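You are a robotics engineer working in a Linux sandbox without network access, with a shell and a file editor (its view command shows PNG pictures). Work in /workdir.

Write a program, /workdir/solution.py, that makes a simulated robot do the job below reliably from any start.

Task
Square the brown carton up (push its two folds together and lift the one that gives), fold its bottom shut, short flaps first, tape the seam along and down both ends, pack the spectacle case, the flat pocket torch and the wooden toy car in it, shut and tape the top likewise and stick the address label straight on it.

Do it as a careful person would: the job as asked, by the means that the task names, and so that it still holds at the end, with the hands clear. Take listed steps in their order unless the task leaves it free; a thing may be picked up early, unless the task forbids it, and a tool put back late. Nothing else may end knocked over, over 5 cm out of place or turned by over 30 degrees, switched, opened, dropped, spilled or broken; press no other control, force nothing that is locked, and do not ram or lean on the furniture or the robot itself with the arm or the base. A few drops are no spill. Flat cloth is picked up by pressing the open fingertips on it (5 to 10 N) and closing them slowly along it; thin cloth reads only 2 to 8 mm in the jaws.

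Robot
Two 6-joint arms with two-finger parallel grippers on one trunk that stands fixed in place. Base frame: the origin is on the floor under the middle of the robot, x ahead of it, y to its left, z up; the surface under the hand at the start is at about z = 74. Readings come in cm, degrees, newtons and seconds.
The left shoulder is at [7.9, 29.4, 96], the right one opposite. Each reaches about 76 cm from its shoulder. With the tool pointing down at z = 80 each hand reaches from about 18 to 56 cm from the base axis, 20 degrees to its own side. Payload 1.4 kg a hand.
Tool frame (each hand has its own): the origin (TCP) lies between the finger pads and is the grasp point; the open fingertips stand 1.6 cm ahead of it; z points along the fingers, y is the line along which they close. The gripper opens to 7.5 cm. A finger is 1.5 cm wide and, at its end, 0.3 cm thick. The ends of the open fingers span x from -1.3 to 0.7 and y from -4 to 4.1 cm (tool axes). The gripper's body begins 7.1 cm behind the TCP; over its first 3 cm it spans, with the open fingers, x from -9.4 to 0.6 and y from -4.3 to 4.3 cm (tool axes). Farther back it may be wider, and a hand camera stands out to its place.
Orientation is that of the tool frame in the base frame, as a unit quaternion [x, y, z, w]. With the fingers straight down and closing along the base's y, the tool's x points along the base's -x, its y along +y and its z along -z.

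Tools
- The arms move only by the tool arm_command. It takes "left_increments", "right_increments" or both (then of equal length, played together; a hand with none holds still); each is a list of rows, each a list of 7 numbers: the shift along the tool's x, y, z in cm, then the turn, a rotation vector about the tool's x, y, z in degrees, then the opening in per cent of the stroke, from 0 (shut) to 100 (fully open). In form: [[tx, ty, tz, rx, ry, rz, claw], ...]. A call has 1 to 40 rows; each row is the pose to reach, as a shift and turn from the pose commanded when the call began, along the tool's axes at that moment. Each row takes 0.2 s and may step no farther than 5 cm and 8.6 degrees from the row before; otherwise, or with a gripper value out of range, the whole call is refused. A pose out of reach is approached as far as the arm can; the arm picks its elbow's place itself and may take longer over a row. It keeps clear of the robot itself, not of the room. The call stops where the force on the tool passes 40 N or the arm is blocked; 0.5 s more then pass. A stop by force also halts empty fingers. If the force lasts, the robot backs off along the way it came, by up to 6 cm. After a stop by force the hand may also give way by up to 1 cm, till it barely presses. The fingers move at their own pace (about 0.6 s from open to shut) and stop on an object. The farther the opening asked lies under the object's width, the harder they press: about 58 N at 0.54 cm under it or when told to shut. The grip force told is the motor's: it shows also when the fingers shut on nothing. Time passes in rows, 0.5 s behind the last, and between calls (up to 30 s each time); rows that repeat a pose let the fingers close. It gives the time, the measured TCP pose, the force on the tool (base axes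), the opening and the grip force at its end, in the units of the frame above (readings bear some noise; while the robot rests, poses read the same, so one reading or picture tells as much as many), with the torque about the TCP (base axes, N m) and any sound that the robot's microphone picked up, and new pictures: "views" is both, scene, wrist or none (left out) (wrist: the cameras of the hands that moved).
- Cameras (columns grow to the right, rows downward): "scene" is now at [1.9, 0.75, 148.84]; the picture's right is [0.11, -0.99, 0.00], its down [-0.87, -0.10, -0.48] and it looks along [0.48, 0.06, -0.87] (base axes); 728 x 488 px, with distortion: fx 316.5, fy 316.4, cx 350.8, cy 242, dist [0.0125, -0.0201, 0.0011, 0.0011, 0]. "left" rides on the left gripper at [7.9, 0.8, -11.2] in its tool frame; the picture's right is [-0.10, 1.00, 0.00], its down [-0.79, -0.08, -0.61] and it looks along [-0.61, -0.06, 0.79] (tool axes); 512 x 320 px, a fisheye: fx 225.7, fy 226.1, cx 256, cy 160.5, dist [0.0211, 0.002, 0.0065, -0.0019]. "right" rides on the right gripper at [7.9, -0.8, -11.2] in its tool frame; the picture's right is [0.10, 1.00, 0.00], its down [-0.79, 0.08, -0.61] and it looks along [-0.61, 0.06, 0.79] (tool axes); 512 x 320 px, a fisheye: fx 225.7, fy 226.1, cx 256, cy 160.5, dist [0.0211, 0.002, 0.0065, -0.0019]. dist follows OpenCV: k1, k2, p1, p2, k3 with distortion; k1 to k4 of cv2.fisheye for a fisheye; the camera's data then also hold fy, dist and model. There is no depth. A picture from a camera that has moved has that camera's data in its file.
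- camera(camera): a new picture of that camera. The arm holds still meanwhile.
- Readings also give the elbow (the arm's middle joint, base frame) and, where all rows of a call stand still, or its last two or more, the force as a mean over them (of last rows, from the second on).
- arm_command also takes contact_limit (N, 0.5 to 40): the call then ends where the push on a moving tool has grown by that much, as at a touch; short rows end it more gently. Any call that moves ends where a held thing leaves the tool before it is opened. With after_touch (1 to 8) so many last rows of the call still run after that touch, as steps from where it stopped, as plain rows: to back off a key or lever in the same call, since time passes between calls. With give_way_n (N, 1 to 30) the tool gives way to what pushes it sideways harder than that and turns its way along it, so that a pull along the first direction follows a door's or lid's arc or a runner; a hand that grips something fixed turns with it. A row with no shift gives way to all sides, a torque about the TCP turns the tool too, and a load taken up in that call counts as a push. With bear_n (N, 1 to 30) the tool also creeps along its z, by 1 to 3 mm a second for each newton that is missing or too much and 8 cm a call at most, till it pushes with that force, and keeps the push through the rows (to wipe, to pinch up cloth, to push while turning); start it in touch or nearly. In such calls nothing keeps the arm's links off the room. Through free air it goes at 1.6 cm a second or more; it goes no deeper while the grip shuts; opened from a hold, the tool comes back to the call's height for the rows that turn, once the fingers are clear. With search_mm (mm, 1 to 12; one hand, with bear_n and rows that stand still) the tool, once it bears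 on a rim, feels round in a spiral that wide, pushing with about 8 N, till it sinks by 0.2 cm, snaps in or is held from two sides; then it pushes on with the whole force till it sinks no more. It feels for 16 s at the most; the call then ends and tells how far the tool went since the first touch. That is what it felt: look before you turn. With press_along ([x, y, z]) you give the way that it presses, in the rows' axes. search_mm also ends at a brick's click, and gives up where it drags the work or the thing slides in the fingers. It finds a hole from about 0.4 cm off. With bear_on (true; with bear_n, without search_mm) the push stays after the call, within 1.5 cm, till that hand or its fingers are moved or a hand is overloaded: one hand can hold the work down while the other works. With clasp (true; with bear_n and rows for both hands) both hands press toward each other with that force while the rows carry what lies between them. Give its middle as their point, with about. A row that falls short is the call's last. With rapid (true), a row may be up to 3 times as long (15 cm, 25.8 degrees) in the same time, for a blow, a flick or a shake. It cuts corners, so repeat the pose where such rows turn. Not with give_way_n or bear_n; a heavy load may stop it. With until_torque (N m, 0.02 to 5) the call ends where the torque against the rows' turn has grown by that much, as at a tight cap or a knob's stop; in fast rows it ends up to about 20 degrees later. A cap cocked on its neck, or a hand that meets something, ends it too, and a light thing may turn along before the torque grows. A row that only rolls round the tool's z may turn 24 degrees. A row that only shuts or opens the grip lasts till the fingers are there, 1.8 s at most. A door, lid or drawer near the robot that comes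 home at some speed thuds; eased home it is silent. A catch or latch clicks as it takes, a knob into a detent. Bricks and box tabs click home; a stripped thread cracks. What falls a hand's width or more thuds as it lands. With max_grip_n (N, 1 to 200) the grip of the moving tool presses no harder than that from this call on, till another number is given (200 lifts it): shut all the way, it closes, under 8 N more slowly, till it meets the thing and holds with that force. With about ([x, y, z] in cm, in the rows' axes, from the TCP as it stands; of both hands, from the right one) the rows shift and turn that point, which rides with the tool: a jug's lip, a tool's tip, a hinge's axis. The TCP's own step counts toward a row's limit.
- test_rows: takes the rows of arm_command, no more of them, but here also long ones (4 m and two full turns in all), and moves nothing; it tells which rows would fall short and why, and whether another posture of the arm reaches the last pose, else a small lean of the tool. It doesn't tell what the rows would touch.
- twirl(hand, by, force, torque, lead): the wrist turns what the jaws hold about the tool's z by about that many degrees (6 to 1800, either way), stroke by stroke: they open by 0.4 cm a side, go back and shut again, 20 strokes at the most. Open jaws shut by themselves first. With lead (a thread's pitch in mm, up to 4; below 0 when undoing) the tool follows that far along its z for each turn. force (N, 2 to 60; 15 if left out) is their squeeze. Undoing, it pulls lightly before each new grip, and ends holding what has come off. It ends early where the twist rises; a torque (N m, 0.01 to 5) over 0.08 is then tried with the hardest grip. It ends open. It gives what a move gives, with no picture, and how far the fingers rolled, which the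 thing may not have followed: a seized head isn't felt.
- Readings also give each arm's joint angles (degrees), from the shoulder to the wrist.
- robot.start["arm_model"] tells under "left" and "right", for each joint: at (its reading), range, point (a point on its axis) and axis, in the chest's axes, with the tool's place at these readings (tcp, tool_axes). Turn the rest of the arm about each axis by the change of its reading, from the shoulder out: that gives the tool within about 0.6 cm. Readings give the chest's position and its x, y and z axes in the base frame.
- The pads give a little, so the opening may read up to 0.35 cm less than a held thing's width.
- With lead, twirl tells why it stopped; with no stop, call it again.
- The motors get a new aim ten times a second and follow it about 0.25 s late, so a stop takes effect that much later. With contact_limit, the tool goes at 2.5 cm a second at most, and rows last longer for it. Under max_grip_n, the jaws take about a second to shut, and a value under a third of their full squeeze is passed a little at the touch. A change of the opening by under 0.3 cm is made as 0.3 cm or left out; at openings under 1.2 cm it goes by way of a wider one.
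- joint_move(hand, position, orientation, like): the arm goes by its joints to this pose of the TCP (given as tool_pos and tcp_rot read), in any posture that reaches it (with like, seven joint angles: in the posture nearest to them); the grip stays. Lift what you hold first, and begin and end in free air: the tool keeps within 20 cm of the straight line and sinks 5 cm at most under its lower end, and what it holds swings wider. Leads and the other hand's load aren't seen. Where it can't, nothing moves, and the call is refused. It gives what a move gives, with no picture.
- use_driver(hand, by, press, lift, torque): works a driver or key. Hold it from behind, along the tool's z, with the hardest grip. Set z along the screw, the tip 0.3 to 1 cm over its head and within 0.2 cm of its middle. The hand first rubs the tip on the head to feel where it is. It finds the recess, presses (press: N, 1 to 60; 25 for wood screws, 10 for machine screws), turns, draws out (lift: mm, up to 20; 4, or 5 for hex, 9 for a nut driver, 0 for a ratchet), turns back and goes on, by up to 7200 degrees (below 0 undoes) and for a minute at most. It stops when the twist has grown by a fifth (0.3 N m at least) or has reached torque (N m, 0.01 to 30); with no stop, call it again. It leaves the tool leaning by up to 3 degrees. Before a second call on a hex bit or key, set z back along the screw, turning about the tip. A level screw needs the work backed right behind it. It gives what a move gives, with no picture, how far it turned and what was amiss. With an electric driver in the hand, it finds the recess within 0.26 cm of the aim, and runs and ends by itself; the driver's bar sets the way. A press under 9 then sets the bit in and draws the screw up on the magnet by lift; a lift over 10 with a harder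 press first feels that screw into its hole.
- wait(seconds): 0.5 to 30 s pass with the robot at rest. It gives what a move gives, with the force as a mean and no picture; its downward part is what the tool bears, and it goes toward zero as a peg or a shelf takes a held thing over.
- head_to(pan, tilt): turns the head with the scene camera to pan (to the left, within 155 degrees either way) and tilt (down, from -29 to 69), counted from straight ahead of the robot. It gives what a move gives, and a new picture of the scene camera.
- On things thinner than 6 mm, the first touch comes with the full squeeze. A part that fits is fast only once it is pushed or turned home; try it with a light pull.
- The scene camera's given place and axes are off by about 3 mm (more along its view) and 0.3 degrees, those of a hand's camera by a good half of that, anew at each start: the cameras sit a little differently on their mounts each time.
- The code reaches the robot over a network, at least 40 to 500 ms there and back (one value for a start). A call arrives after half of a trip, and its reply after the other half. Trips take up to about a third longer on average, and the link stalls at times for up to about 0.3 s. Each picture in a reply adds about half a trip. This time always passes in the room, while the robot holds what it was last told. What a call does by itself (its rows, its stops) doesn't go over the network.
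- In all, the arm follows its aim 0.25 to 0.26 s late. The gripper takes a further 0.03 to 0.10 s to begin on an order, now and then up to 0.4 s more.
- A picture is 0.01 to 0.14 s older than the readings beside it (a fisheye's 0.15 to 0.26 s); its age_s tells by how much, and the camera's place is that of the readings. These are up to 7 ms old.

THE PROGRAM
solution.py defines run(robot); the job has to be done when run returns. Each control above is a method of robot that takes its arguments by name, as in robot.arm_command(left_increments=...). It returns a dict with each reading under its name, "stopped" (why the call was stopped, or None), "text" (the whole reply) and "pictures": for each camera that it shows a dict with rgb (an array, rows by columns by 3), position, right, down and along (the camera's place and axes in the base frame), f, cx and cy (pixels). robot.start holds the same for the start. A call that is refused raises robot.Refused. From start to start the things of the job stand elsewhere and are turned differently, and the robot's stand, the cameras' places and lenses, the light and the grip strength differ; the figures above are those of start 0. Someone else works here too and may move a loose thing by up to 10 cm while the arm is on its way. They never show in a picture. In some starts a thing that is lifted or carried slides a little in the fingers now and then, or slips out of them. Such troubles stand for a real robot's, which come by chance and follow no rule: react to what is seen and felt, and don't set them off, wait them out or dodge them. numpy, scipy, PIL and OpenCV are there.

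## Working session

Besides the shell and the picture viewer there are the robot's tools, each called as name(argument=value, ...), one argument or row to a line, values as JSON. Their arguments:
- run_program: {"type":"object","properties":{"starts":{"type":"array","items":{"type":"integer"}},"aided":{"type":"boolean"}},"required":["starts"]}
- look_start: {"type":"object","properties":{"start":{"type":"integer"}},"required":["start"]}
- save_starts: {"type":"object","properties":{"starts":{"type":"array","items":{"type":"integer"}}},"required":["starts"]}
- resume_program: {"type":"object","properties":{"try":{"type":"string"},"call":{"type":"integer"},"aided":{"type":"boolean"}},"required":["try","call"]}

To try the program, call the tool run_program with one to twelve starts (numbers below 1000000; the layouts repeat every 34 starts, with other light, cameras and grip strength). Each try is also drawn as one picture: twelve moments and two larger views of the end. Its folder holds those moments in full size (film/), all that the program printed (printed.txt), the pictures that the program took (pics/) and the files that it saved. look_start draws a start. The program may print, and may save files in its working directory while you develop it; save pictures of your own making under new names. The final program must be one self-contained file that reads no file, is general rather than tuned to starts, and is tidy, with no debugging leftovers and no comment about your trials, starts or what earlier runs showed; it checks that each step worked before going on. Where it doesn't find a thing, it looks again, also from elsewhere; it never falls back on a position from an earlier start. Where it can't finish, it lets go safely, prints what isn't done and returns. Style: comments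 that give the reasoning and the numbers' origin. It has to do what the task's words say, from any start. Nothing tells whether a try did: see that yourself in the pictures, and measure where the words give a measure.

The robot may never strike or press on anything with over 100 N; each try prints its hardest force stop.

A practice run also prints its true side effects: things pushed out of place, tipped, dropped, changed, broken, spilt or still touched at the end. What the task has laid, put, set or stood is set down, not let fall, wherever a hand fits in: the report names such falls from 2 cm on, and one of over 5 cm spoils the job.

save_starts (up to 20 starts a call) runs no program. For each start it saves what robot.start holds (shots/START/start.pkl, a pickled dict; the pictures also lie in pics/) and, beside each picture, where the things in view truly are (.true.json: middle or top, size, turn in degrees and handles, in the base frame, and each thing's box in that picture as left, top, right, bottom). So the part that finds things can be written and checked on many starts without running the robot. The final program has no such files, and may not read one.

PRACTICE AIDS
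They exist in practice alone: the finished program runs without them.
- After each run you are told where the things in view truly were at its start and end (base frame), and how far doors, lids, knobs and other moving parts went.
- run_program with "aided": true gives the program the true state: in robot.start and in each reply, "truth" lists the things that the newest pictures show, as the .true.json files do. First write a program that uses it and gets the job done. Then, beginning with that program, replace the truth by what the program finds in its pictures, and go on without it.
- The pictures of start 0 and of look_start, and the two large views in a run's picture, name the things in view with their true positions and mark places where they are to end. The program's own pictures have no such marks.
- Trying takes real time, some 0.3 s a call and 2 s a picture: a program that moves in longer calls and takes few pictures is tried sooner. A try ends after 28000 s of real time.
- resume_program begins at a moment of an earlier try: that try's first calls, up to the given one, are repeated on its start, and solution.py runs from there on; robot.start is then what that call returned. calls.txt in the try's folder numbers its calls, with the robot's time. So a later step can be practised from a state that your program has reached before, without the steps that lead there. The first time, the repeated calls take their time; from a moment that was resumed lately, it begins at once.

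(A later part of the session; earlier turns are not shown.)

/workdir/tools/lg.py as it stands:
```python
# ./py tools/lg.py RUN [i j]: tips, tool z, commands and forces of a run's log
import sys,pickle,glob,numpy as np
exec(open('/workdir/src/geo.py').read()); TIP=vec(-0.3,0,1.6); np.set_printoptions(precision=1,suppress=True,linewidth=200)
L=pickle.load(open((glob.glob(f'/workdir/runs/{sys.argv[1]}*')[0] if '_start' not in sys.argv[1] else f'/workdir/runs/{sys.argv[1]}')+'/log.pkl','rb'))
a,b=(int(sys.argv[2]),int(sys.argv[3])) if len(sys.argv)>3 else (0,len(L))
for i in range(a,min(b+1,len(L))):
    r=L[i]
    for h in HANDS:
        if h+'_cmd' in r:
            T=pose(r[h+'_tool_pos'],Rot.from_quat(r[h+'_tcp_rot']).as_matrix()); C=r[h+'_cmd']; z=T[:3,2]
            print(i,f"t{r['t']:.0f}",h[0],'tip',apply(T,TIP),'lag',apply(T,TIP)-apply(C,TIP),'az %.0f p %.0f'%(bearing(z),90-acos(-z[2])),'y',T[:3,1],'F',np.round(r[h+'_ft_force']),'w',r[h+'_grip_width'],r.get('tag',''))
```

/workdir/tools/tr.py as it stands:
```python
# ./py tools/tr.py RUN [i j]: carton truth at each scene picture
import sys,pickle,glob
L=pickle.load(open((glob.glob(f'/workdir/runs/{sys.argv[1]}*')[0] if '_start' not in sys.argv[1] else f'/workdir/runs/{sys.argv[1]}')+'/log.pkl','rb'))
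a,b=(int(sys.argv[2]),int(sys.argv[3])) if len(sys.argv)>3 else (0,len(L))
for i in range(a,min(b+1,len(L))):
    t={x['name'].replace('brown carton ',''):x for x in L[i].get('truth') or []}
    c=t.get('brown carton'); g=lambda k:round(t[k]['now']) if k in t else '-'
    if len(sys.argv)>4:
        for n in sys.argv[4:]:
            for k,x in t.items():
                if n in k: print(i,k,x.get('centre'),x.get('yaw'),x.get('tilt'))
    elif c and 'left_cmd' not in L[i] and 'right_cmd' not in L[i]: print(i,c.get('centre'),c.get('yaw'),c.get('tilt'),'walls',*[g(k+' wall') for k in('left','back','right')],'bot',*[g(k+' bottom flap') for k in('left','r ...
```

resume_program(
  try="084_start150",
  call=119,
  aided=true,
)

```text
start 150: the program ran to its end; ended at 552 s after 154 calls; force stops 0; side effects: lost carton back bottom is still touched; lost carton front bottom is still touched; picture: runs/085_start150/film.png
truly, at the start (base frame, cm): brown carton middle [50.5, -13.2, 74.2], turned -97.0 degrees; spectacle case middle [51.3, 35.7, 75.7], turned 123.0 degrees; brown carton inside top [46.1, -12.7, 82.3], turned -97.0 degrees; flat pocket torch middle [54.3, 10.9, 75.5], turned 149.0 degrees; wooden toy car middle [41.7, 20.2, 75.9], turned -150.0 degrees; address label middle [67.1, 25.5, 81.5], turned -74.0 degrees; brown carton left bottom flap middle [42.2, -9.2, 74.8], turned to 0.0 degrees (shut 90.0, open 0.0); brown carton front bottom flap middle [41.5, -12.1, 74.2], turned to 0.0 degrees (shut 90.0, open 0.0); brown carton back bottom flap middle [39.6, -28.0, 75.1], turned to 0.0 degrees (shut 90.0, open 0.0); brown carton left wall middle [50.9, -10.2, 74.8], turned to 2.0 degrees (shut 90.0, open 0.0); brown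 carton back wall middle [48.6, -29.1, 75.1], turned to 178.0 degrees (shut 90.0, open 0.0); brown carton left top flap middle [59.6, -11.3, 74.8], turned to 0.0 degrees (shut 90.0, open 0.0); brown carton front top flap middle [59.6, -14.3, 74.2], turned to 0.0 degrees (shut 90.0, open 0.0)
truly, at the end (base frame, cm): brown carton middle [39.4, -14.1, 87.1], turned -33.0 degrees; brown carton inside top [43.8, -7.2, 91.6], turned -33.0 degrees; flat pocket torch middle [54.3, 10.9, 75.5], turned 149.0 degrees; address label middle [67.1, 25.5, 81.5], turned -74.0 degrees; brown carton left bottom flap middle [37.8, -3.2, 91.8], turned to 90.0 degrees (shut 90.0, open 0.0); brown carton left wall middle [34.3, -1.1, 87.1], turned to 90.6 degrees (shut 90.0, open 0.0); brown carton front bottom flap middle [41.6, -10.7, 92.5], turned to 85.2 degrees (shut 90.0, open 0.0); brown carton back bottom flap middle [45.9, -3.6, 92.2], turned to 90.3 degrees (shut 90.0, open 0.0); brown carton back wall middle [48.1, -0.2, 87.1], turned to 89.4 degrees (shut 90.0, open 0.0); brown carton left top flap middle [34.3, -1.0, 78.4], turned to -1.1 degrees (shut 90.0, open 0.0); brown carton right bottom flap middle [49.7, -11.0, 91.8], turned to 90.0 degrees (shut 90.0, open 0.0); brown carton right wall middle [53.2, -13.1, 87.1], turned to 90.6 degrees (shut 90.0, open 0.0); brown carton front top flap middle [39.4, -14.1, 78.0], turned to 0.1 degrees (shut 90.0, open 0.0); brown carton right top flap middle [53.2, -13.2, 78.4], turned to 0.1 degrees (shut 90.0, open 0.0); blue tape gun middle [49.4, -63.1, 76.9], turned 19.0 degrees; carton leaflet middle [85.8, -15.0, 87.3], turned -76.0 degrees
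truly, parts that move: brown carton left bottom flap turns from 90 (shut) to 0 (open) degrees: 0 at the start, -0.6 to 114.6 on the way, 90 at the end; brown carton front bottom flap turns from 90 (shut) to 0 (open) degrees: 0 at the start, -34.9 to 90.3 on the way, 85.2 at the end; brown carton back bottom flap turns from 90 (shut) to 0 (open) degrees: 0 at the start, -12.9 to 90.3 on the way, 90.3 at the end; brown carton left wall turns from 90 (shut) to 0 (open) degrees: 2 at the start, 2 to 135 on the way, 90.6 at the end; brown carton back wall turns from 90 (shut) to 0 (open) degrees: 178 at the start, 45 to 178 on the way, 89.4 at the end; brown carton left top flap turns from 90 (shut) to 0 (open) degrees: 0 at the start, -1.7 to 0 on the way, -1.1 at the end; brown carton front top flap turns from 90 (shut) to 0 (open) degrees: 0 at the start, -7 to 7.3 on the way, 0.1 at the end; brown carton back top flap turns from 90 (shut) to 0 (open) degrees: 0 at the start, -1.3 to 6.9 on the way, 0.1 at the end
```

```bash
cd /workdir && grep -v '^ *$' runs/085_start150/printed.txt | cut -c1-200 | head -90
```

```text
   TRUTH  [39.0, -27.5, 87.1] -58.0 90 walls 89 91 89 bot 48 68 -1 1 top -1 - 1 1
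== slide_to #1 t271 cpu1
  plan 1.6 take a long flap (8, 30, 1) r work10/ball4@2=2.1
      fit 0.95 0.01 0.010 0.019
   seen [ 45.6 -23.5  87. ] -58 90 moved [-0.8  1.4] err [-0.3 -0.3 -0. ] 0 true shear [88.6] tilt 90
  plan 1.6 take a long flap (8, 30, 1) r work10/ball4@2=2.1
      fit 0.94 0.00 0.010 0.016
   seen [ 45.7 -23.6  87. ] -58 90 moved [ 0.1 -0.1] err [-0.3 -0.4 -0. ] 0 true shear [88.6] tilt 90
      fit 0.92 0.01 0.010 0.020
   seen [ 45.7 -23.7  87. ] -59 90 moved [ 0.  -0.1] err [-0.2 -0.4 -0.2] 0 true shear [88.5] tilt 90
  plan 2.0 take a long flap by its end (9.0, 90) l q3=-70@4=3.4
      fit 0.87 0.02 0.011 0.019
   seen [ 45.9 -23.3  87. ] -57 90 moved [-0.1 -0.3] err [-0.2 -0.5 -0.2] 0 true shear [88.0] tilt 90
   TRUTH  [37.7, -27.8, 87.3] -55.0 90 walls 86 94 86 bot 48 68 -16 -4 top -1 - 0 1
== spread_near_flap #22 t310 cpu2
      fit 0.95 0.01 0.015 0.018
   seen [ 44.3 -23.9  87. ] -55 90 moved [-1.5 -0.5] err [-0.1 -0.7 -0.2] 0 true shear [86.3] tilt 90
  plan 0.9 hold the short flaps (0, 20, 2) r mate@1=1.3
   TRUTH  [38.4, -27.4, 87.3] -58.0 90 walls 88 92 - bot 93 88 -16 -4 top -1 0 0 1
== hold_short_flaps #28 t327 cpu3
      fit 0.95 0.01 0.029 0.024
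   seen [ 48.  -21.6  87. ] -51 90 moved [2.  1.4] err [-0.2 -0.2 -0. ] 0 true shear [] tilt 90
   TRUTH  [41.8, -26.5, 87.1] -51.0 90 walls - - - bot - - -16 - top - - - -
== bend_long_flap #39 t365 cpu4
   TRUTH  [41.8, -26.5, 87.1] -51.0 90 walls - - - bot - - -16 - top - - - -
== slide_to #40 t365 cpu4
  plan 1.0 press a long flap (-3, 50) r q3=79@0=1.7
      fit 0.90 0.01 0.023 0.023
   seen [ 48.  -21.6  87. ] -51 90 moved [0. 0.] err [-0.2 -0.2 -0. ] 0 true shear [88.3] tilt 90
   ironed (-3, 50) -0.5 [ 2. -0. 13.]
   TRUTH  [41.9, -24.4, 87.1] -55.0 90 walls 88 92 - bot 90 90 -17 90 top -1 0 7 1
      fit 0.89 0.01 0.008 0.026
   seen [ 48.2 -20.8  87. ] -54 90 moved [0.2 0.8] err [-0.  -0.3 -0. ] 0 true shear [87.6] tilt 90
   TRUTH  [41.6, -25.2, 87.1] -54.0 90 walls 88 92 - bot 85 89 -16 51 top -1 0 2 0
== iron_long_flaps #59 t396 cpu5
   TRUTH  [41.6, -25.2, 87.1] -54.0 90 walls 88 92 - bot 85 89 -16 51 top -1 0 2 0
== slide_to #60 t396 cpu5
  plan 1.6 take a long flap by its end (9.4, 90) l work4/ball8@3=2.0
      fit 0.59 0.02 0.005 0.024
   seen [ 48.1 -20.8  87. ] -53 90 moved [-0.1 -0. ] err [-0.1 -0.5 -0. ] 1 true shear [87.6] tilt 90
      fit 0.67 0.03 0.012 0.040
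   seen [ 47.4 -21.8  87. ] -52 90 moved [-0.7 -1. ] err [ 0.5 -0.7 -0. ] 0 true shear [87.6] tilt 86
      fit 0.96 0.00 0.014 0.012
   seen [ 43.1 -24.9  87. ] -61 90 moved [-2.9 -1.9] err [-0.4 -0.2 -0. ] 0 true shear [] tilt 90
   TRUTH  [36.3, -28.7, 87.1] -61.0 90 walls - - - bot - - 38 - top - - - -
== bend_long_flap #76 t444 cpu7
   TRUTH  [36.3, -28.7, 87.1] -61.0 90 walls - - - bot - - 38 - top - - - -
== slide_to #77 t444 cpu7
  plan 1.6 press a long flap (5, 35) r q5=107@3=2.1
      fit 0.96 0.00 0.014 0.011
   seen [ 43.  -24.9  87. ] -60 90 moved [-0.1  0. ] err [-0.4 -0.3 -0. ] 1 true shear [89.9] tilt 90
   ironed (5, 35) -0.0 [ 0. -1. 19.]
   TRUTH  [36.2, -28.7, 87.1] -61.0 90 walls 90 90 - bot 90 90 90 81 top -1 0 3 1
      fit 0.96 0.00 0.014 0.014
   seen [ 42.6 -25.1  87. ] -61 90 moved [-0.3 -0.2] err [-0.3 -0.1 -0. ] 0 true shear [89.8] tilt 90
   TRUTH  [35.8, -28.9, 87.1] -61.0 90 walls 90 90 - bot 87 87 52 52 top -1 0 2 0
== iron_long_flaps #95 t473 cpu8
   TRUTH  [35.8, -28.9, 87.1] -61.0 90 walls 90 90 - bot 87 87 52 52 top -1 0 2 0
== shut_end #96 t473 cpu8
      fit 0.97 0.00 0.015 0.013
   seen [ 42.6 -25.2  87. ] -61 90 moved [-0.  -0.1] err [-0.3 -0.2 -0. ] 0 true shear [89.8] tilt 90
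   clasp 2.1 lacking 3.8 nearer 0.0 give 0.12
   clasp 2.1 lacking -2.5 nearer 0.5 give 0.12
      fit 0.95 0.00 0.014 0.008
   seen [ 43.  -19.2  87. ] -50 90 moved [-1.   0.3] err [-0.5 -0.2 -0. ] 0 true shear [89.9] tilt 90
   TRUTH  [37.2, -24.2, 87.1] -50.0 90 walls 90 90 - bot 87 87 52 52 top -1 0 0 0
== slide_to #106 t497 cpu9
  plan 2.9 press the long flaps (35,) l work4/ball5@1=5.5
      fit 0.66 0.05 0.014 0.003
   seen [ 42.9 -19.2  87. ] -49 90 moved [-0.1 -0. ] err [-0.5 -0.3 -0. ] 1 true shear [89.9] tilt 90
== hover #113 t503 cpu10
      fit 0.55 0.04 0.048 0.011
   seen [ 44.2 -17.6  87. ] -46 90 moved [1.2 1.6] err [-0.7 -1.  -0. ] 4 true shear [89.5] tilt 90
   dark 111 215 jut 97 123
      fit 0.48 0.04 0.051 0.008
   seen [ 42.6 -10.9  87. ] -37 90 moved [-1.5  6.7] err [-1.4  0.7 -2.8] -1 true shear [89.4] tilt 90
  plan 2.9 press the long flaps (35,) l work4/ball5@1=5.5
      fit 0.60 0.05 0.028 0.011
   seen [40.4 -8.6 87. ] -35 90 moved [-2.2  2.2] err [-0.5 -0.3 -0. ] 0 true shear [89.3] tilt 90
  plan 2.9 press the long flaps (35,) l own@1=3.2
      fit 0.57 0.05 0.027 0.008
   seen [40.5 -8.7 87. ] -34 90 moved [ 0.1 -0.1] err [-0.4 -0.4 -0. ] 1 true shear [89.3] tilt 90
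== hover #130 t522 cpu11
      fit 0.57 0.02 0.039 0.009
   seen [42.4 -6.3 87. ] -36 90 moved [2.  2.4] err [-0.7 -0.2 -0.2] 0 true shear [90.0] tilt 90
   dark 273 295 jut 70 91
      fit 0.56 0.02 0.026 0.010
   seen [43.  -7.3 87. ] -32 90 moved [ 0.6 -1. ] err [-0.7 -0.3 -0. ] 1 true shear [90.6] tilt 90
  plan 2.9 press the long flaps (35,) l work4/ball5@1=5.5
      fit 0.64 0.03 0.028 0.009
```

```bash
cd /workdir && grep -v '^ *$' runs/085_start150/printed.txt | cut -c1-200 | tail -n +88; ./py tools/lg.py 085_start150 108 122; ./py tools/tr.py 085_start150 106 122; ls runs/085_start150/pics | sed -n '1,200p' | grep -E "left.png"
```

```text
   seen [43.  -7.3 87. ] -32 90 moved [ 0.6 -1. ] err [-0.7 -0.3 -0. ] 1 true shear [90.6] tilt 90
  plan 2.9 press the long flaps (35,) l work4/ball5@1=5.5
      fit 0.64 0.03 0.028 0.009
   seen [43.  -7.2 87. ] -32 90 moved [0.  0.1] err [-0.7 -0.2 -0. ] 1 true shear [90.6] tilt 90
== hover #146 t542 cpu12
      fit 0.67 0.01 0.018 0.006
   seen [43.  -7.2 87. ] -32 90 moved [-0.   0.1] err [-0.8 -0.  -0. ] 1 true shear [90.6] tilt 90
   dark 0 269 jut 0 102
   gape 0.07
   TRUTH  [39.4, -14.1, 87.1] -33.0 90 walls 91 89 91 bot 90 90 85 90 top -1 - 0 0
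== press_long_flaps #152 t548 cpu13
   TRUTH  [39.4, -14.1, 87.1] -33.0 90 walls 91 89 91 bot 90 90 85 90 top -1 - 0 0
108 t501 l tip [ 38.5 -13.7 100. ] lag [-0.1  0.1  0. ] az -51 p 35 y [0.8 0.6 0. ] F [ 1. -2.  0.] w 7.47 
110 t502 l tip [ 38.5 -13.8  99.7] lag [-0.1  0.1 -0.2] az -50 p 35 y [0.8 0.6 0. ] F [-2.  3. -1.] w 7.47 
111 t503 l tip [ 38.6 -13.9 100. ] lag [-0.  -0.  -0.1] az -50 p 35 y [0.8 0.6 0. ] F [-1.  2. -1.] w 7.47 
114 t507 l tip [ 37.9 -13.4  91.2] lag [ 2.5 -3.9  4.7] az -51 p 37 y [ 0.8  0.6 -0. ] F [-1.  3. 16.] w 7.47 
115 t509 l tip [ 37.7 -14.1  91.6] lag [ 1.8 -4.   4.3] az -53 p 36 y [ 0.8  0.6 -0.1] F [-2. -1. 12.] w 3.54 
119 t513 l tip [ 37.3 -12.6  90. ] lag [ 1.4 -2.5  2.7] az -51 p 40 y [ 0.8  0.6 -0. ] F [-1. -1.  9.] w 2.2 
120 t515 l tip [ 38.4 -13.3  98.6] lag [-0.1  0.5 -1.3] az -50 p 38 y [0.8 0.6 0. ] F [ 0.  0. -3.] w 2.16 
122 t517 l tip [ 37.5  -5.7 105.5] lag [-0.2  0.1 -0.4] az -36 p 37 y [0.6 0.8 0. ] F [-1.  1. -1.] w 7.5 
106 [37.2, -24.2, 87.1] -50.0 90 walls 90 90 - bot 87 87 52 52 top -1 0 0 0 slide_to
109 [37.2, -24.2, 87.1] -50.0 90 walls 90 90 - bot 87 87 52 52 top -1 - 0 0 
112 [37.2, -24.2, 87.1] -50.0 90 walls 90 90 90 bot 87 87 52 52 top -1 - 0 0 
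113 [37.2, -24.2, 87.1] -50.0 90 walls 90 90 90 bot 87 87 52 52 top -1 - 0 0 hover
116 [39.0, -22.2, 87.1] -50.0 90 walls 90 90 90 bot 87 88 36 51 top -1 0 -7 - 
117 [39.0, -22.2, 87.1] -50.0 90 walls 90 90 90 bot 87 88 36 51 top -1 0 -7 - 
118 [40.0, -21.5, 87.1] -48.0 90 walls 89 91 89 bot 87 88 23 50 top -1 0 -1 - 
121 [39.1, -18.1, 89.8] -36.0 90 walls 89 91 89 bot 87 88 25 50 top -1 - -1 1 
263_left.png
280_left.png
296_left.png
```

```bash
cd /workdir && cat src/see.py tools/pic.py tools/st.py
```

```text
# ---------------------------------------------------------------- seeing
# Colours as log(red / green) and log(blue / green), less those of the table. That cancels the
# light and the camera's cast: what is left varies by about 0.03.
TINTS = {"table": (0, 0), "card": (0.4, -0.16), "tape": (0.6, -0.5), "red": (0.98, 0.28), "blue": (-0.22, 0.55),
         "lime": (-0.6, -0.5), "grey": (0.17, 0.17), "floor": (0.7, 0)}


def log_colours(rgb):
    c = np.log(cv2.GaussianBlur(rgb, (0, 0), 0.8).astype(np.float32) + 4)
    return np.dstack([c[..., 0] - c[..., 1], c[..., 2] - c[..., 1], c[..., 1]])


def table_colour(rgb):
    """The colour of the dull green table, or None if hardly any of it shows."""
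    c = log_colours(rgb)
    green = (np.abs(c[..., 0] + 0.18) < 0.15) & (np.abs(c[..., 1] + 0.3) < 0.2)
    return np.median(c[green], 0) if green.mean() > 0.03 else None


def corners(block):
    return apply(block.T, np.array(list(itertools.product((-1, 1), repeat=3))) * block.half)


def prism(T, outline, low, high):
    """The points of an outline in the xy plane of T, at two heights."""
    return apply(T, [[x, y, z] for x, y in outline for z in (low, high)])


def oblong(length, width, round_by=0.0):
    return [(i * (length / 2 - a), j * (width / 2 - b)) for i in (-1, 1) for j in (-1, 1)
            for a, b in ((round_by, 0), (0, round_by))]


def circle(x, y, radius):
    return [(x + radius * cos(a), y + radius * sin(a)) for a in range(0, 360, 20)]


def lying(x, y, yaw):
    return pose([x, y, TABLE], rot(Z, yaw))


def grown(mask, by):
    return cv2.dilate(mask.astype(np.uint8), cv2.getStructuringElement(cv2.MORPH_ELLIPSE, (2 * by + 1,) * 2)) > 0


class Sight(View):
    """A view whose pixels are sorted by colour. Things are found by fitting their outlines to these."""

    def __init__(self, pic, table, tcp=None):
        super().__init__(pic)
        self.tcp = tcp  # of the hand that carries the camera
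        c = log_colours(self.rgb) - table
        self.light = c[..., 2]
        self.kinds = np.argmin([np.hypot(c[..., 0] - a, c[..., 1] - b) for a, b in TINTS.values()], 0)
        # The fingers are so dark that their tint means nothing.
        self.kinds[self.light < -2.0] = list(TINTS).index("grey")

    def mask(self, *names):
        return np.isin(self.kinds, [list(TINTS).index(name) for name in names])

    def draw(self, solids, window=None, zoom=1):
        """The silhouette of convex solids, each given by its points, within a window (x, y, width, height)."""
        x, y, w, h = window or (0, 0, *self.kinds.shape[::-1])
        canvas = np.zeros((h * zoom, w * zoom), np.uint8)
        px = ((self.project(np.vstack(solids)) - (x, y) + 0.5) * zoom - 0.5) * 16
        for part in np.split(px.round().astype(np.int32), np.cumsum([len(s) for s in solids])[:-1]):
            cv2.fillConvexPoly(canvas, cv2.convexHull(part), 1, shift=4)
        return canvas

    def behind(self, spheres, margin=1.5):
        """The pixels that these balls may cover."""
        cube = np.array([unit(d) for d in itertools.product((-1, 0, 1), repeat=3) if any(d)])
        ahead = [b for b in spheres if (b[:3] - self.T[:3, 3]) @ self.T[:3, 2] > b[3] + margin]
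        return self.draw([b[:3] + (b[3] + margin) * cube for b in ahead]) > 0 if ahead else self.kinds < 0

    def blobs(self, mask, z, least):
        """The middles, on the level z, of the three largest patches that cover at least so many square cm."""
        _, _, stats, middles = cv2.connectedComponentsWithStats(mask.astype(np.uint8))
        found = []
        for i in 1 + np.argsort(-stats[1:, 4])[:3]:
            p = self.on_plane(middles[i], z * Z)[0]
            if stats[i, 4] * (np.linalg.norm(p - self.T[:3, 3]) / self.K[0, 0]) ** 2 > least:
                found.append(p)
        return found

    def fit(self, score, solids, starts, spread):
        """The parameters whose silhouette gathers the most score (1 for the thing, -1 against it, 0 unknown).

        The search begins at the best of the starts; what the picture leaves open stays there. Also gives
        the shares of the silhouette that speak for it and against it.
        """
        score, spread = score.astype(np.float32), np.asarray(spread, float)
        start = np.asarray(max(starts, key=lambda p: score[self.draw(solids(*p)) > 0].sum()), float)
        window = cv2.boundingRect(grown(self.draw(solids(*start)), 25).astype(np.uint8))
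        x, y, w, h = window
        if not w:
            return start, 0.0, 1.0
        zoom = 3 if w * h < 12000 else 2
        fine = cv2.resize(score[y:y + h, x:x + w], None, fx=zoom, fy=zoom)

        def loss(p):
            inside = self.draw(solids(*p), window, zoom)
            return 5 * np.sum(((p - start) / spread) ** 2) - cv2.mean(fine, inside)[0] * cv2.countNonZero(inside) / zoom**2

        best = start
        for size in (1, -0.5, 0.25):
            simplex = np.vstack([best, best + np.diag(spread * size)])
            options = dict(initial_simplex=simplex, xatol=0.05, fatol=0.5, maxfev=70 * len(start))
            best = minimize(loss, best, method="Nelder-Mead", options=options).x
        inside = fine[self.draw(solids(*best), window, zoom) > 0]
        return (best, np.mean(inside > 0.5), np.mean(inside < -0.5)) if len(inside) else (start, 0.0, 1.0)

    def search(self, score, solids, seeds, yaws, least, long=False):
        """The pose on the table of a thing whose solids(pose) lie round one of the seeds, or None.

        A hand is tilted by some degrees against its reading. To its camera the table then seems tilted, which would
        misplace a long thing by 3 cm if it were not fitted too.
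        """
        def seen(x, y, yaw, *tilt):
            T = lying(x, y, yaw)
            return solids(pose(self.tcp, from_rotvec([*tilt, 0])) @ shifted(T, -self.tcp) if tilt else T)

        count = 5 if long and self.fisheye else 3
        # The seed of a long thing is off if the picture's edge cuts it.
        shifts = (0, -2.5, 2.5) if long else (0,)
        for p in seeds:
            starts = [(p[0] + x, p[1] + y, yaw, 0, 0)[:count] for x in shifts for y in shifts for yaw in yaws]
            found, share, against = self.fit(score, seen, starts, (2, 2, 12, 3, 3)[:count])
            if share > least and against < max(0.12, 0.25 * share):
                return lying(*found[:3])
        return None

    def dark_line(self, T, length, piece, ground):
        """The sharpest dark line that runs along x within 3 cm of the origin of T, with such ground on both sides.
        Gives its y, and by how much the best piece of it is darker."""
        xs, ys = np.arange(-length / 2, length / 2, 0.25), np.arange(-3.8, 3.8, 0.1)
        px = self.project(apply(T, [[x, y, 0] for x in xs for y in ys])).reshape(len(xs), len(ys), 2).astype(np.float32)
        light, ground = (cv2.remap(image.astype(np.float32), px, None, cv2.INTER_LINEAR) for image in (self.light, ground))
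        depth = (np.minimum(light[:, :-16], light[:, 16:]) - light[:, 8:-8]) * (ground[:, :-16] * ground[:, 16:] > 0.99)
        depth = cv2.blur(depth, (3, 4 * piece), borderType=cv2.BORDER_CONSTANT).max(0)
        return ys[8 + depth.argmax()], depth.max()

    def table(self):
        """The outline of the table top in the base frame."""
        solid = cv2.morphologyEx(self.mask("table").astype(np.uint8), cv2.MORPH_OPEN, np.ones((7, 7)))
        hull = cv2.convexHull(cv2.findNonZero(solid))
        return cv2.convexHull(self.on_plane(hull[:, 0], TABLE * Z)[:, :2].astype(np.float32))


# The things to pack: colour and size.
GOODS = {"spectacle case": ("red", (14.8, 5.2, 3.4)), "wooden toy car": ("lime", (9.6, 4.9, 3.8)),
         "flat pocket torch": ("blue", (10.0, 5.0, 3.0))}


def good_solids(name, T):
    length, width, height = GOODS[name][1]
    if name == "wooden toy car":  # a low body between the wheels, with a cabin on it
        return [prism(T, oblong(9.2, 3.2), 1.0, 2.3), prism(T, oblong(3.4, 2.8), 2.3, height - 0.2)]
    return [prism(T, oblong(length, width, 0.7), 0.4, height - 0.4)]


def find_good(name, sight, allowed):
    # Closing the mask fills the highlights in, which are as pale as the table.
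    own = ~grown(~grown(sight.mask(GOODS[name][0]) & allowed, 3), 3)
    seeds = sight.blobs(own, TABLE + 2, 12)
    return sight.search(own * 1.0 - (sight.mask("table") & ~own), partial(good_solids, name), seeds, range(0, 180, 15), 0.45)


# The tape gun's frame has its origin in the roller, x from the handle toward the roller, y to the side
# of the roll, and z along the roller. Sizes from the pictures.
ROLLER, ROLL, ROLL_RADIUS, HANDLE_Y, GUN_HALF = 1.2, vec(-10.45, 5.75, 0), 5.3, 3.2, 2.9
GUN_WEIGHT, GUN_MIDDLE = 4.5, vec(-13, 4.5, 0)


def gun_solids(G):
    handle = [(x - 23.05, y + HANDLE_Y) for x, y in oblong(13.1, 2.2)]
    return [prism(G, circle(*ROLL[:2], ROLL_RADIUS), -2.45, 2.45), prism(G, handle, -1.6, 1.6)]


def gun_blocks(G):
    return [Block(G @ pose([-8, 5, 0]), (18, 12.5, 5.8)), Block(G @ pose([-23, HANDLE_Y, 0]), (13, 2.4, 3.4))]


def find_gun(sight, allowed):
    """A strip of tape has the roll's colour too, so the blue handle has to show."""
    score, from_roll = (sight.mask("tape", "blue") & allowed) * 1.0 - sight.mask("table"), pose(GUN_HALF * Z - ROLL)
    for seed in sight.blobs(sight.mask("tape") & allowed, TABLE + 4, 15):
        T = sight.search(score, lambda T: gun_solids(T @ from_roll), [seed], range(0, 360, 10), 0.6, True)
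        handle = None if T is None else sight.draw(gun_solids(T @ from_roll)[1:]) > 0
        if T is not None and (handle & sight.mask("blue")).sum() >= 0.2 * handle.sum():
            return T @ from_roll
    return None


def flat_solids(T):
    return [prism(T, oblong(LENGTH + WIDTH, HEIGHT + 2 * FLAP - 0.3), 0.1, 1.1)]


def find_flat_carton(sight, allowed):
    """The middle of the flat carton, with x along its walls toward the robot's right."""
    own = sight.mask("card") & allowed
    seeds = sight.blobs(own, TABLE + 1, 300)
    return sight.search(own * 1.0 - sight.mask("table"), flat_solids, seeds, range(-170, -9, 10), 0.5)


# The label, with x toward its yellow head, lies on top of its feeder and juts out at the other end.
LABEL, FEEDER = (11.4, 7.6), (11.8, 12.0, 7.5)


def label_solids(T):
    return [prism(T, oblong(*LABEL), 0, 0)]


def feeder_blocks(label):
    return [Block(label @ pose([2.6, 0, -FEEDER[2] / 2]), FEEDER), Block(label, vec(*LABEL, 0) + 1)]


def find_label(sight, allowed):
    z = TABLE + FEEDER[2]
    white = sight.mask("grey") & (sight.light > 0.15) & allowed
    head = sight.mask("tape") & grown(white, 6)
    # Closing the mask fills the print in.
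    own = ~grown(~grown(white | head, 3), 3)
    for p in sight.blobs(head, z, 2):
        def solids(T):
            return [prism(T @ pose([-4.7, 0, 0]), oblong(*LABEL), FEEDER[2], FEEDER[2])]
        T = sight.search(own * 2.0 - 1, solids, [p], range(0, 360, 10), 0.85)
        if T is not None:
            return T @ pose([-4.7, 0, FEEDER[2]])
    return None


# The leaflet stands like a roof, with x pointing away from the robot: its width, front foot, ridge and back foot.
LEAFLET, FOOT, RIDGE, BACK = 42.0, vec(-10.4, 0, 0), vec(5.3, 0, 26.5), vec(8.9, 0, 0)


def leaflet_solids(T):
    return [apply(T, [p + side * LEAFLET / 2 * Y for side in (-1, 1) for p in (FOOT, RIDGE, BACK)])]


def leaflet_blocks(T):
    return [Block(T @ pose((p + RIDGE) / 2, frame(RIDGE - p, y=Y)), (0.6, LEAFLET, np.linalg.norm(RIDGE - p)))
            for p in (FOOT, BACK)]


def find_leaflet(sight, allowed):
    own = (sight.mask("grey") & (sight.light > 0.1) | sight.mask("card", "tape")) & allowed
    seeds = sight.blobs(own, TABLE + 3, 150)
    return sight.search(own * 1.0 - sight.mask("table"), leaflet_solids, seeds, range(-40, 41, 10), 0.1)


def upright_blocks(size, T):
    return [Block(T @ pose(size[2] / 2 * Z), size)]


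# For each thing: how it is found, its outline for the cameras and its room for the arms. They are looked
# for in this order, since the later ones share colours with the earlier ones.
Kind = namedtuple("Kind", "find solids blocks")
KINDS = {"carton": Kind(find_flat_carton, flat_solids, partial(upright_blocks, (LENGTH + WIDTH, HEIGHT + 2 * FLAP, 1.2))),
         "tape gun": Kind(find_gun, gun_solids, gun_blocks),
         **{name: Kind(partial(find_good, name), partial(good_solids, name), partial(upright_blocks, size))
            for name, (_, size) in GOODS.items()},
         "leaflet": Kind(find_leaflet, leaflet_solids, leaflet_blocks),
         "label": Kind(find_label, label_solids, feeder_blocks)}
# ./py tools/pic.py RUN_startN i j ... [-c cols] [-s scale] [-z 1 = no crop]: pictures of these log entries -> /tmp/m.png
import sys,glob,os,cv2
sys.path.insert(0,'/workdir/tools')
from mont import mont
a=sys.argv[1:]; opt={}
for k in('-c','-s','-z'):
    if k in a: i=a.index(k); opt[k]=float(a[i+1]); del a[i:i+2]
files=[];labs=[]
for w in a:
    if 'start' in w:
        d='/workdir/runs/'+w; run=w
        pics=sorted(glob.glob(d+'/pics/*.png'),key=lambda f:int(os.path.basename(f).split('_')[0])); pics=[p for p in pics if not os.path.basename(p).startswith('000')]
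        idx=[int(l.split()[0]) for l in open(d+'/calls.txt') if l.split()[-1] in('camera','head_to')][-len(pics):]
        if os.path.exists(d+'/offset'): idx=[i-int(open(d+'/offset').read()) for i in idx]
        continue
    k=min(range(len(idx)),key=lambda k:abs(idx[k]-int(w))); im=cv2.imread(pics[k])
    if not opt.get('-z'): im=im[30:330,230:550] if 'scene' in pics[k] else im[10:310,96:416]
    files.append(im); labs.append(f'{run} #{idx[k]}')
mont(files,'/tmp/m.png',int(opt.get('-c',3)),opt.get('-s',1.6),None,labs)
# exec(open('tools/st.py').read()); job=load('063','lay_gun_down')
import pickle,glob
exec(open('/workdir/solution.py').read().split("RESUME='")[0].split("RESUME=b")[0])
def load(run,tag=None):
    d=sorted(glob.glob(f'/workdir/runs/{run}*'))[0]; L=pickle.load(open(d+'/log.pkl','rb'))
    if tag is None: i=len(L)-1
    elif isinstance(tag,int): i=tag
    else: i=[j for j,l in enumerate(L) if l.get('tag')==tag][-1]
    snap=[l['job'] for l in L[:i+1] if 'job' in l][-1]
    class R: start=[l for l in L[:i+1] if 'left_tool_pos' in l][-1]
    job=Job(R); j,k=pickle.loads(snap); vars(job).update(unplain(j)); return job
def sight_at(run,i,cam='scene'):
    import json
    d=sorted(glob.glob(f'/workdir/runs/{run}*'))[0]; pics=[p for p in sorted(glob.glob(d+'/pics/*.png'),key=lambda f:int(os.path.basename(f).split('_')[0])) if not os.path.basename(p).startswith('000')]
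    idx=[int(l.split()[0]) for l in open(d+'/calls.txt') if l.split()[-1] in('camera','head_to')][-len(pics):]
    p=min((abs(k-i),p) for k,p in zip(idx,pics) if cam in os.path.basename(p))[1]
    j=json.load(open(p[:-4]+'.json')); j['rgb']=cv2.imread(p)[...,::-1].copy(); c=table_colour(j['rgb'])
    return Sight(j,c if c is not None else load(run,i).colours['scene'],None if cam=='scene' else load(run,i).at(cam)[:3,3])
```

```bash
cd /workdir && ls runs/085_start150/pics | grep png | tail -30 | tr '\n' ' '; ./py - <<'E'
import cv2,numpy as np
d='/workdir/runs/085_start150/pics/'
ims=[cv2.imread(d+n) for n in('263_left.png','280_left.png','296_left.png')]
import glob,os
sc=[cv2.imread(p)[60:380,130:642] for p in (d+'264_scene.png',d+'281_scene.png',d+'297_scene.png') if os.path.exists(p)]
top=np.hstack(ims); 
cv2.imwrite('/tmp/m.png',np.vstack([top,np.hstack(sc)]) if len(sc)==3 else top)
E
```

```text
231_scene.png 242_scene.png 245_scene.png 246_scene.png 247_scene.png 250_scene.png 256_scene.png 257_scene.png 260_scene.png 263_left.png 264_scene.png 267_scene.png 268_scene.png 272_scene.png 275_scene.png 278_scene.png 280_left.png 281_scene.png 285_scene.png 286_scene.png 290_scene.png 293_scene.png 296_left.png 297_scene.png 300_scene.png 301_scene.png 302_scene.png 303_scene.png 304_scene.png 305_scene.png 
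```

View /tmp/m.png

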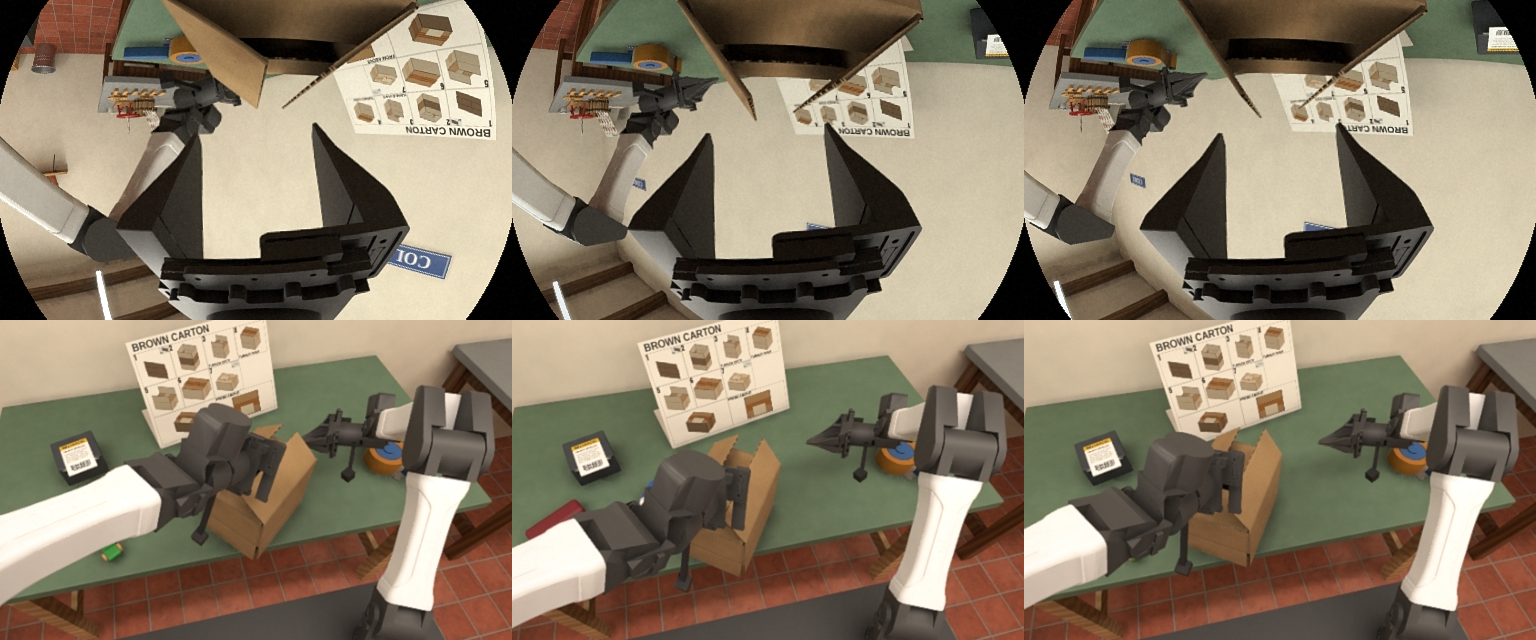

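```bash
cd /workdir && sed -n 1,206p src/steps1.py
```

```text
# ---------------------------------------------------------------- keeping track
# Both arms turned out to the sides, and head poses (pan, tilt). From the first, the whole table shows.
PARKED = {hand: chain(hand, vec(yaw, -5, 5, 80, 0, 0))[0] for hand, yaw in zip(HANDS, (82, -82))}
HEAD_POSES = [(-12, 58), (20, 55), (-40, 55), (-12, 40)]
OPEN = 7.5
LOOSE = [*GOODS, "tape gun"]


class Job(Arms):
    """The arms, and what is known about the things on the table."""

    def __init__(self, robot):
        super().__init__(robot)
        self.places, self.colours, self.head = {}, {}, None
        self.held, self.packed = {}, set()  # by hand: a loose thing, the grip on it and where it was taken
        self.outline = self.carton = self.bench = self.gun_home = None
        self.label_grip, self.label_laid = None, False
        self.reserved = np.zeros((0, 4))  # balls round what the coming moves will sweep over

    def put(self, name, T):
        self.places[name], self.blocks[name] = T, KINDS[name].blocks(T)
        if name == "carton":
            self.walls = []

    def remove(self, name):
        self.places.pop(name, None)
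        self.blocks.pop(name, None)

    def put_carton(self, carton):
        self.remove("carton")
        self.carton, self.blocks["carton"], self.walls = carton, carton.hull(), carton.blocks()

    def reserve(self, spheres=np.zeros((0, 4))):
        self.reserved = spheres[spheres[:, 2] - spheres[:, 3] < TABLE + 8]

    def others(self, *names):
        return [block for name, blocks in self.blocks.items() if name not in names for block in blocks]

    def inside_edge(self, points):
        """How far the points all are within the table's edge."""
        return min(cv2.pointPolygonTest(self.outline, (float(p[0]), float(p[1])), True) for p in points)

    def pinching(self, hand):
        return CARD / 3 < self.width(hand) < 1

    def back_off(self, hand):
        """Draws a hand back along its fingers till it is clear of the carton, and away from the arm's limits."""
        for _ in range(4):
            T = self.at(hand)
            out = outward(hand, T)
            goals = [shifted(turned(drawn_back(T, 5.5), cross(Z, out), tilt, apply(T, -4 * Z)), up * Z - inward * out)
                     for tilt in (0, 12, -12) for inward in (0, 1.5, 3) for up in (1.5, 0)]
            with contextlib.suppress(Stopped):
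                self.move(hand, max(goals, key=lambda goal: min(5, solve(hand, goal)[1])), step=1.2)
            if room(self.body(hand), self.blocks.get("carton", ())) > 0:
                return

    def park(self, *hands):
        for hand in hands:
            if differ(self.aim[hand], self.at(hand), 2, 8):
                # The hand still bears on something.
                self.move(hand, shifted(self.at(hand), 5 * Z))
            if gap(self.aim[hand], PARKED[hand])[0] > 1:
                self.travel(hand, PARKED[hand])

    def look(self, camera="scene", head=HEAD_POSES[0]):
        if camera == "scene" and head != self.head:
            reply, self.head = self.call("head_to", pan=head[0], tilt=head[1]), head
        else:
            reply = self.call("camera", camera=camera)
        pic = reply["pictures"][camera]
        colour = table_colour(pic["rgb"])
        if colour is not None:
            self.colours[camera] = colour
        if not self.colours:
            raise Failed("cannot see the table")
        colour = self.colours.get(camera, next(iter(self.colours.values())))
        return Sight(pic, colour, self.at(camera)[:3, 3] if camera in HANDS else None)

    def find(self, name, sight):
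        """Looks for a thing where no other one is known to be. Tells whether it showed."""
        known = self.places.get(name)
        if sight.fisheye:
            allowed = sight.draw([prism(known, circle(0, 0, 32), 0, 0)]) > 0
        else:
            allowed = grown(sight.draw([prism(pose(TABLE * Z), self.outline[:, 0], 0, 0)]), 3)
        solids = [solid for n, T in self.places.items() if n != name for solid in KINDS[n].solids(T)]
        if name == "tape gun" and self.walls:
            solids += self.carton.panels()
        if solids:
            allowed &= ~grown(sight.draw(solids), 3)
        T = KINDS[name].find(sight, allowed)
        if T is not None:
            # The goods are the same from either end: keep the end that was meant.
            turn = 180 if name in GOODS and known is not None and T[:3, 0] @ known[:3, 0] < 0 else 0
            self.put(name, T @ pose(0 * Z, rot(Z, turn)))
        return T is not None

    def gone(self, name, sight):
        """Whether the table shows where a thing lay."""
        outline = sight.draw(KINDS[name].solids(self.places[name])) > 0
        return (outline & sight.mask("table")).sum() > 0.4 * outline.sum()

    def review(self, sight):
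        """Finds again the things that have been moved. True if none has."""
        moved = [name for name in LOOSE if name in self.places and self.gone(name, sight)]
        for name in moved:
            self.find(name, sight)
        return not moved

    def search(self, *names):
        """Looks for things with the head, from pose to pose and with the free arms out of the way.

        What is hidden where it was last seen is taken to be there still; a hand looks for itself before it takes it.
        """
        self.park(*[hand for hand in HANDS if hand not in self.held])
        for head in HEAD_POSES:
            sight = self.look(head=head)
            if self.outline is None:
                self.outline = sight.table()
            names = [name for name in names if not self.find(name, sight)]
            if not names:
                return
        sight = self.look()
        names = [name for name in names if name not in LOOSE or name not in self.places or self.gone(name, sight)]
        if names:
            raise Failed("cannot find the " + ", ".join(names))

    def printed(self, sight):
        """The leaflet's pixels. Its drawings have the card's colour."""
        return grown(sight.draw(KINDS["leaflet"].solids(self.places["leaflet"])), 2)

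    def fit_carton(self, sight, guess, around, shear=0, tilt=0):
        """Fits the carton's place on the table, and its shear and its tilt about the seam within so many degrees.
        None if it doesn't fit."""
        def model(*values):
            x, y, yaw, more, tipped = np.eye(5)[:, free] @ values
            carton = guess.but(T=turned(guess.T, guess.seam, tipped, guess.middle), shear=guess.shear + more)
            return carton.moved(vec(x, y, 0), yaw).resting()

        hidden = sight.behind(np.vstack([self.body(hand) for hand in HANDS]), 0.7) & ~sight.mask("table")
        # The goods and the label show amid the card.
        card = sight.mask("card", "tape")
        hidden |= sight.mask("red", "blue", "lime") | binary_fill_holes(card)
        if self.label_grip or self.label_laid:
            hidden |= grown(sight.mask("grey") & (sight.light > 0.1), 2) & ~sight.mask("table")
        score = np.where(card, ~self.printed(sight), -1.0 * ~hidden)
        free = np.flatnonzero([1, 1, 1, shear, tilt])
        shifts = np.linspace(-around, around, 2 * int(around / 2.5) + 1)
        starts = itertools.product(shifts, shifts, [0], np.unique(np.linspace(-shear, shear, 5)), np.unique([-tilt, 0]))
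        found, share, against = sight.fit(score, lambda *p: model(*p).panels(), np.array(list(starts))[:, free],
                                          vec(2, 2, 8, 10, 5)[free])
        drawn = sight.draw(model(*found).panels())
        known = [solid for name, T in self.places.items() for solid in KINDS[name].solids(T)]
        beside = (sight.mask("card") & grown(drawn, 20) & ~grown(drawn | sight.draw(known), 2)).sum() / drawn.sum()
        bare = sight.mask("table")[drawn > 0].mean()
        if TRACE > 1: print("      fit %.2f %.2f %.3f %.3f" % (share, against, beside, bare))
        # Deep shade inside is not of the card's colour either, so a snug outline will also do.
        fits = against < 0.08 and beside < 0.06 or against < 0.25 and beside + bare < 0.06
        return model(*found) if share > 0.25 and fits else None

    def see_carton(self, guess, shear=0, tilt=0):
        """Looks for the carton near the guess and then up to 10 cm from it, each time from three head poses."""
        for around, head in itertools.product((1.5, 10), HEAD_POSES[:3]):
            sight = self.look(head=head)
            self.review(sight)
            carton = self.fit_carton(sight, guess, around, shear, tilt)
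            if carton:
                self.put_carton(carton)
                return carton
        return None


def footing(job, place, overhang):
    """How well the carton stands there: away from the feeder and the leaflet, and not farther over the table's edge."""
    body = Block(place @ pose(10 * Z), (LENGTH + 0.7, WIDTH + 0.7, 20))
    free = room(body.balls(), job.blocks["label"] + job.blocks["leaflet"])
    return min(free, 6) + 2 * min(job.inside_edge(corners(body)) + overhang, 0)


def choose_bench(job):
    """Where the carton is to stand for folding and packing.

    By the joints' ranges, both hands can pinch its flaps if its seam heads -57 degrees through (46, -23). Nearer to the
    robot, the seam has to be farther right and more across, or the left hand would meet the robot's stand.
    """
    def place(nearer, aside, turn):
        return lying(46 - nearer, -23 - 0.13 * nearer * abs(nearer) + aside, -57 - 0.8 * nearer - 0.17 * nearer ** 2 + turn)

    def worth(nearer, aside, turn):
        return footing(job, place(nearer, aside, turn), -1) - 0.25 * abs(nearer) - 0.3 * abs(aside) - 0.2 * abs(turn)

    return place(*max(itertools.product(range(-3, 7), (-4, -2, 0, 2, 4), (-5, 0, 5)), key=lambda choice: worth(*choice)))


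def taping_place(job):
    """Around (42.5, -19.5) and with a heading of -48 degrees, the gun reaches both ends and the arms pass each other."""
    return max((lying(42.5 + x, -19.5 + y, -48) for x in (-2, 0, 1.5, 3) for y in (-3, 0, 2)),
               key=lambda T: footing(job, T, 2) - 0.5 * math.dist(T[:2, 3], (42.5, -19.5)))


def bench_room(job):
    """The part of the table that the carton takes up at the bench, with room for shearing it and for the tape gun."""
    return Block(job.bench @ pose(-1.5 * X), (41, 23, 40))
```

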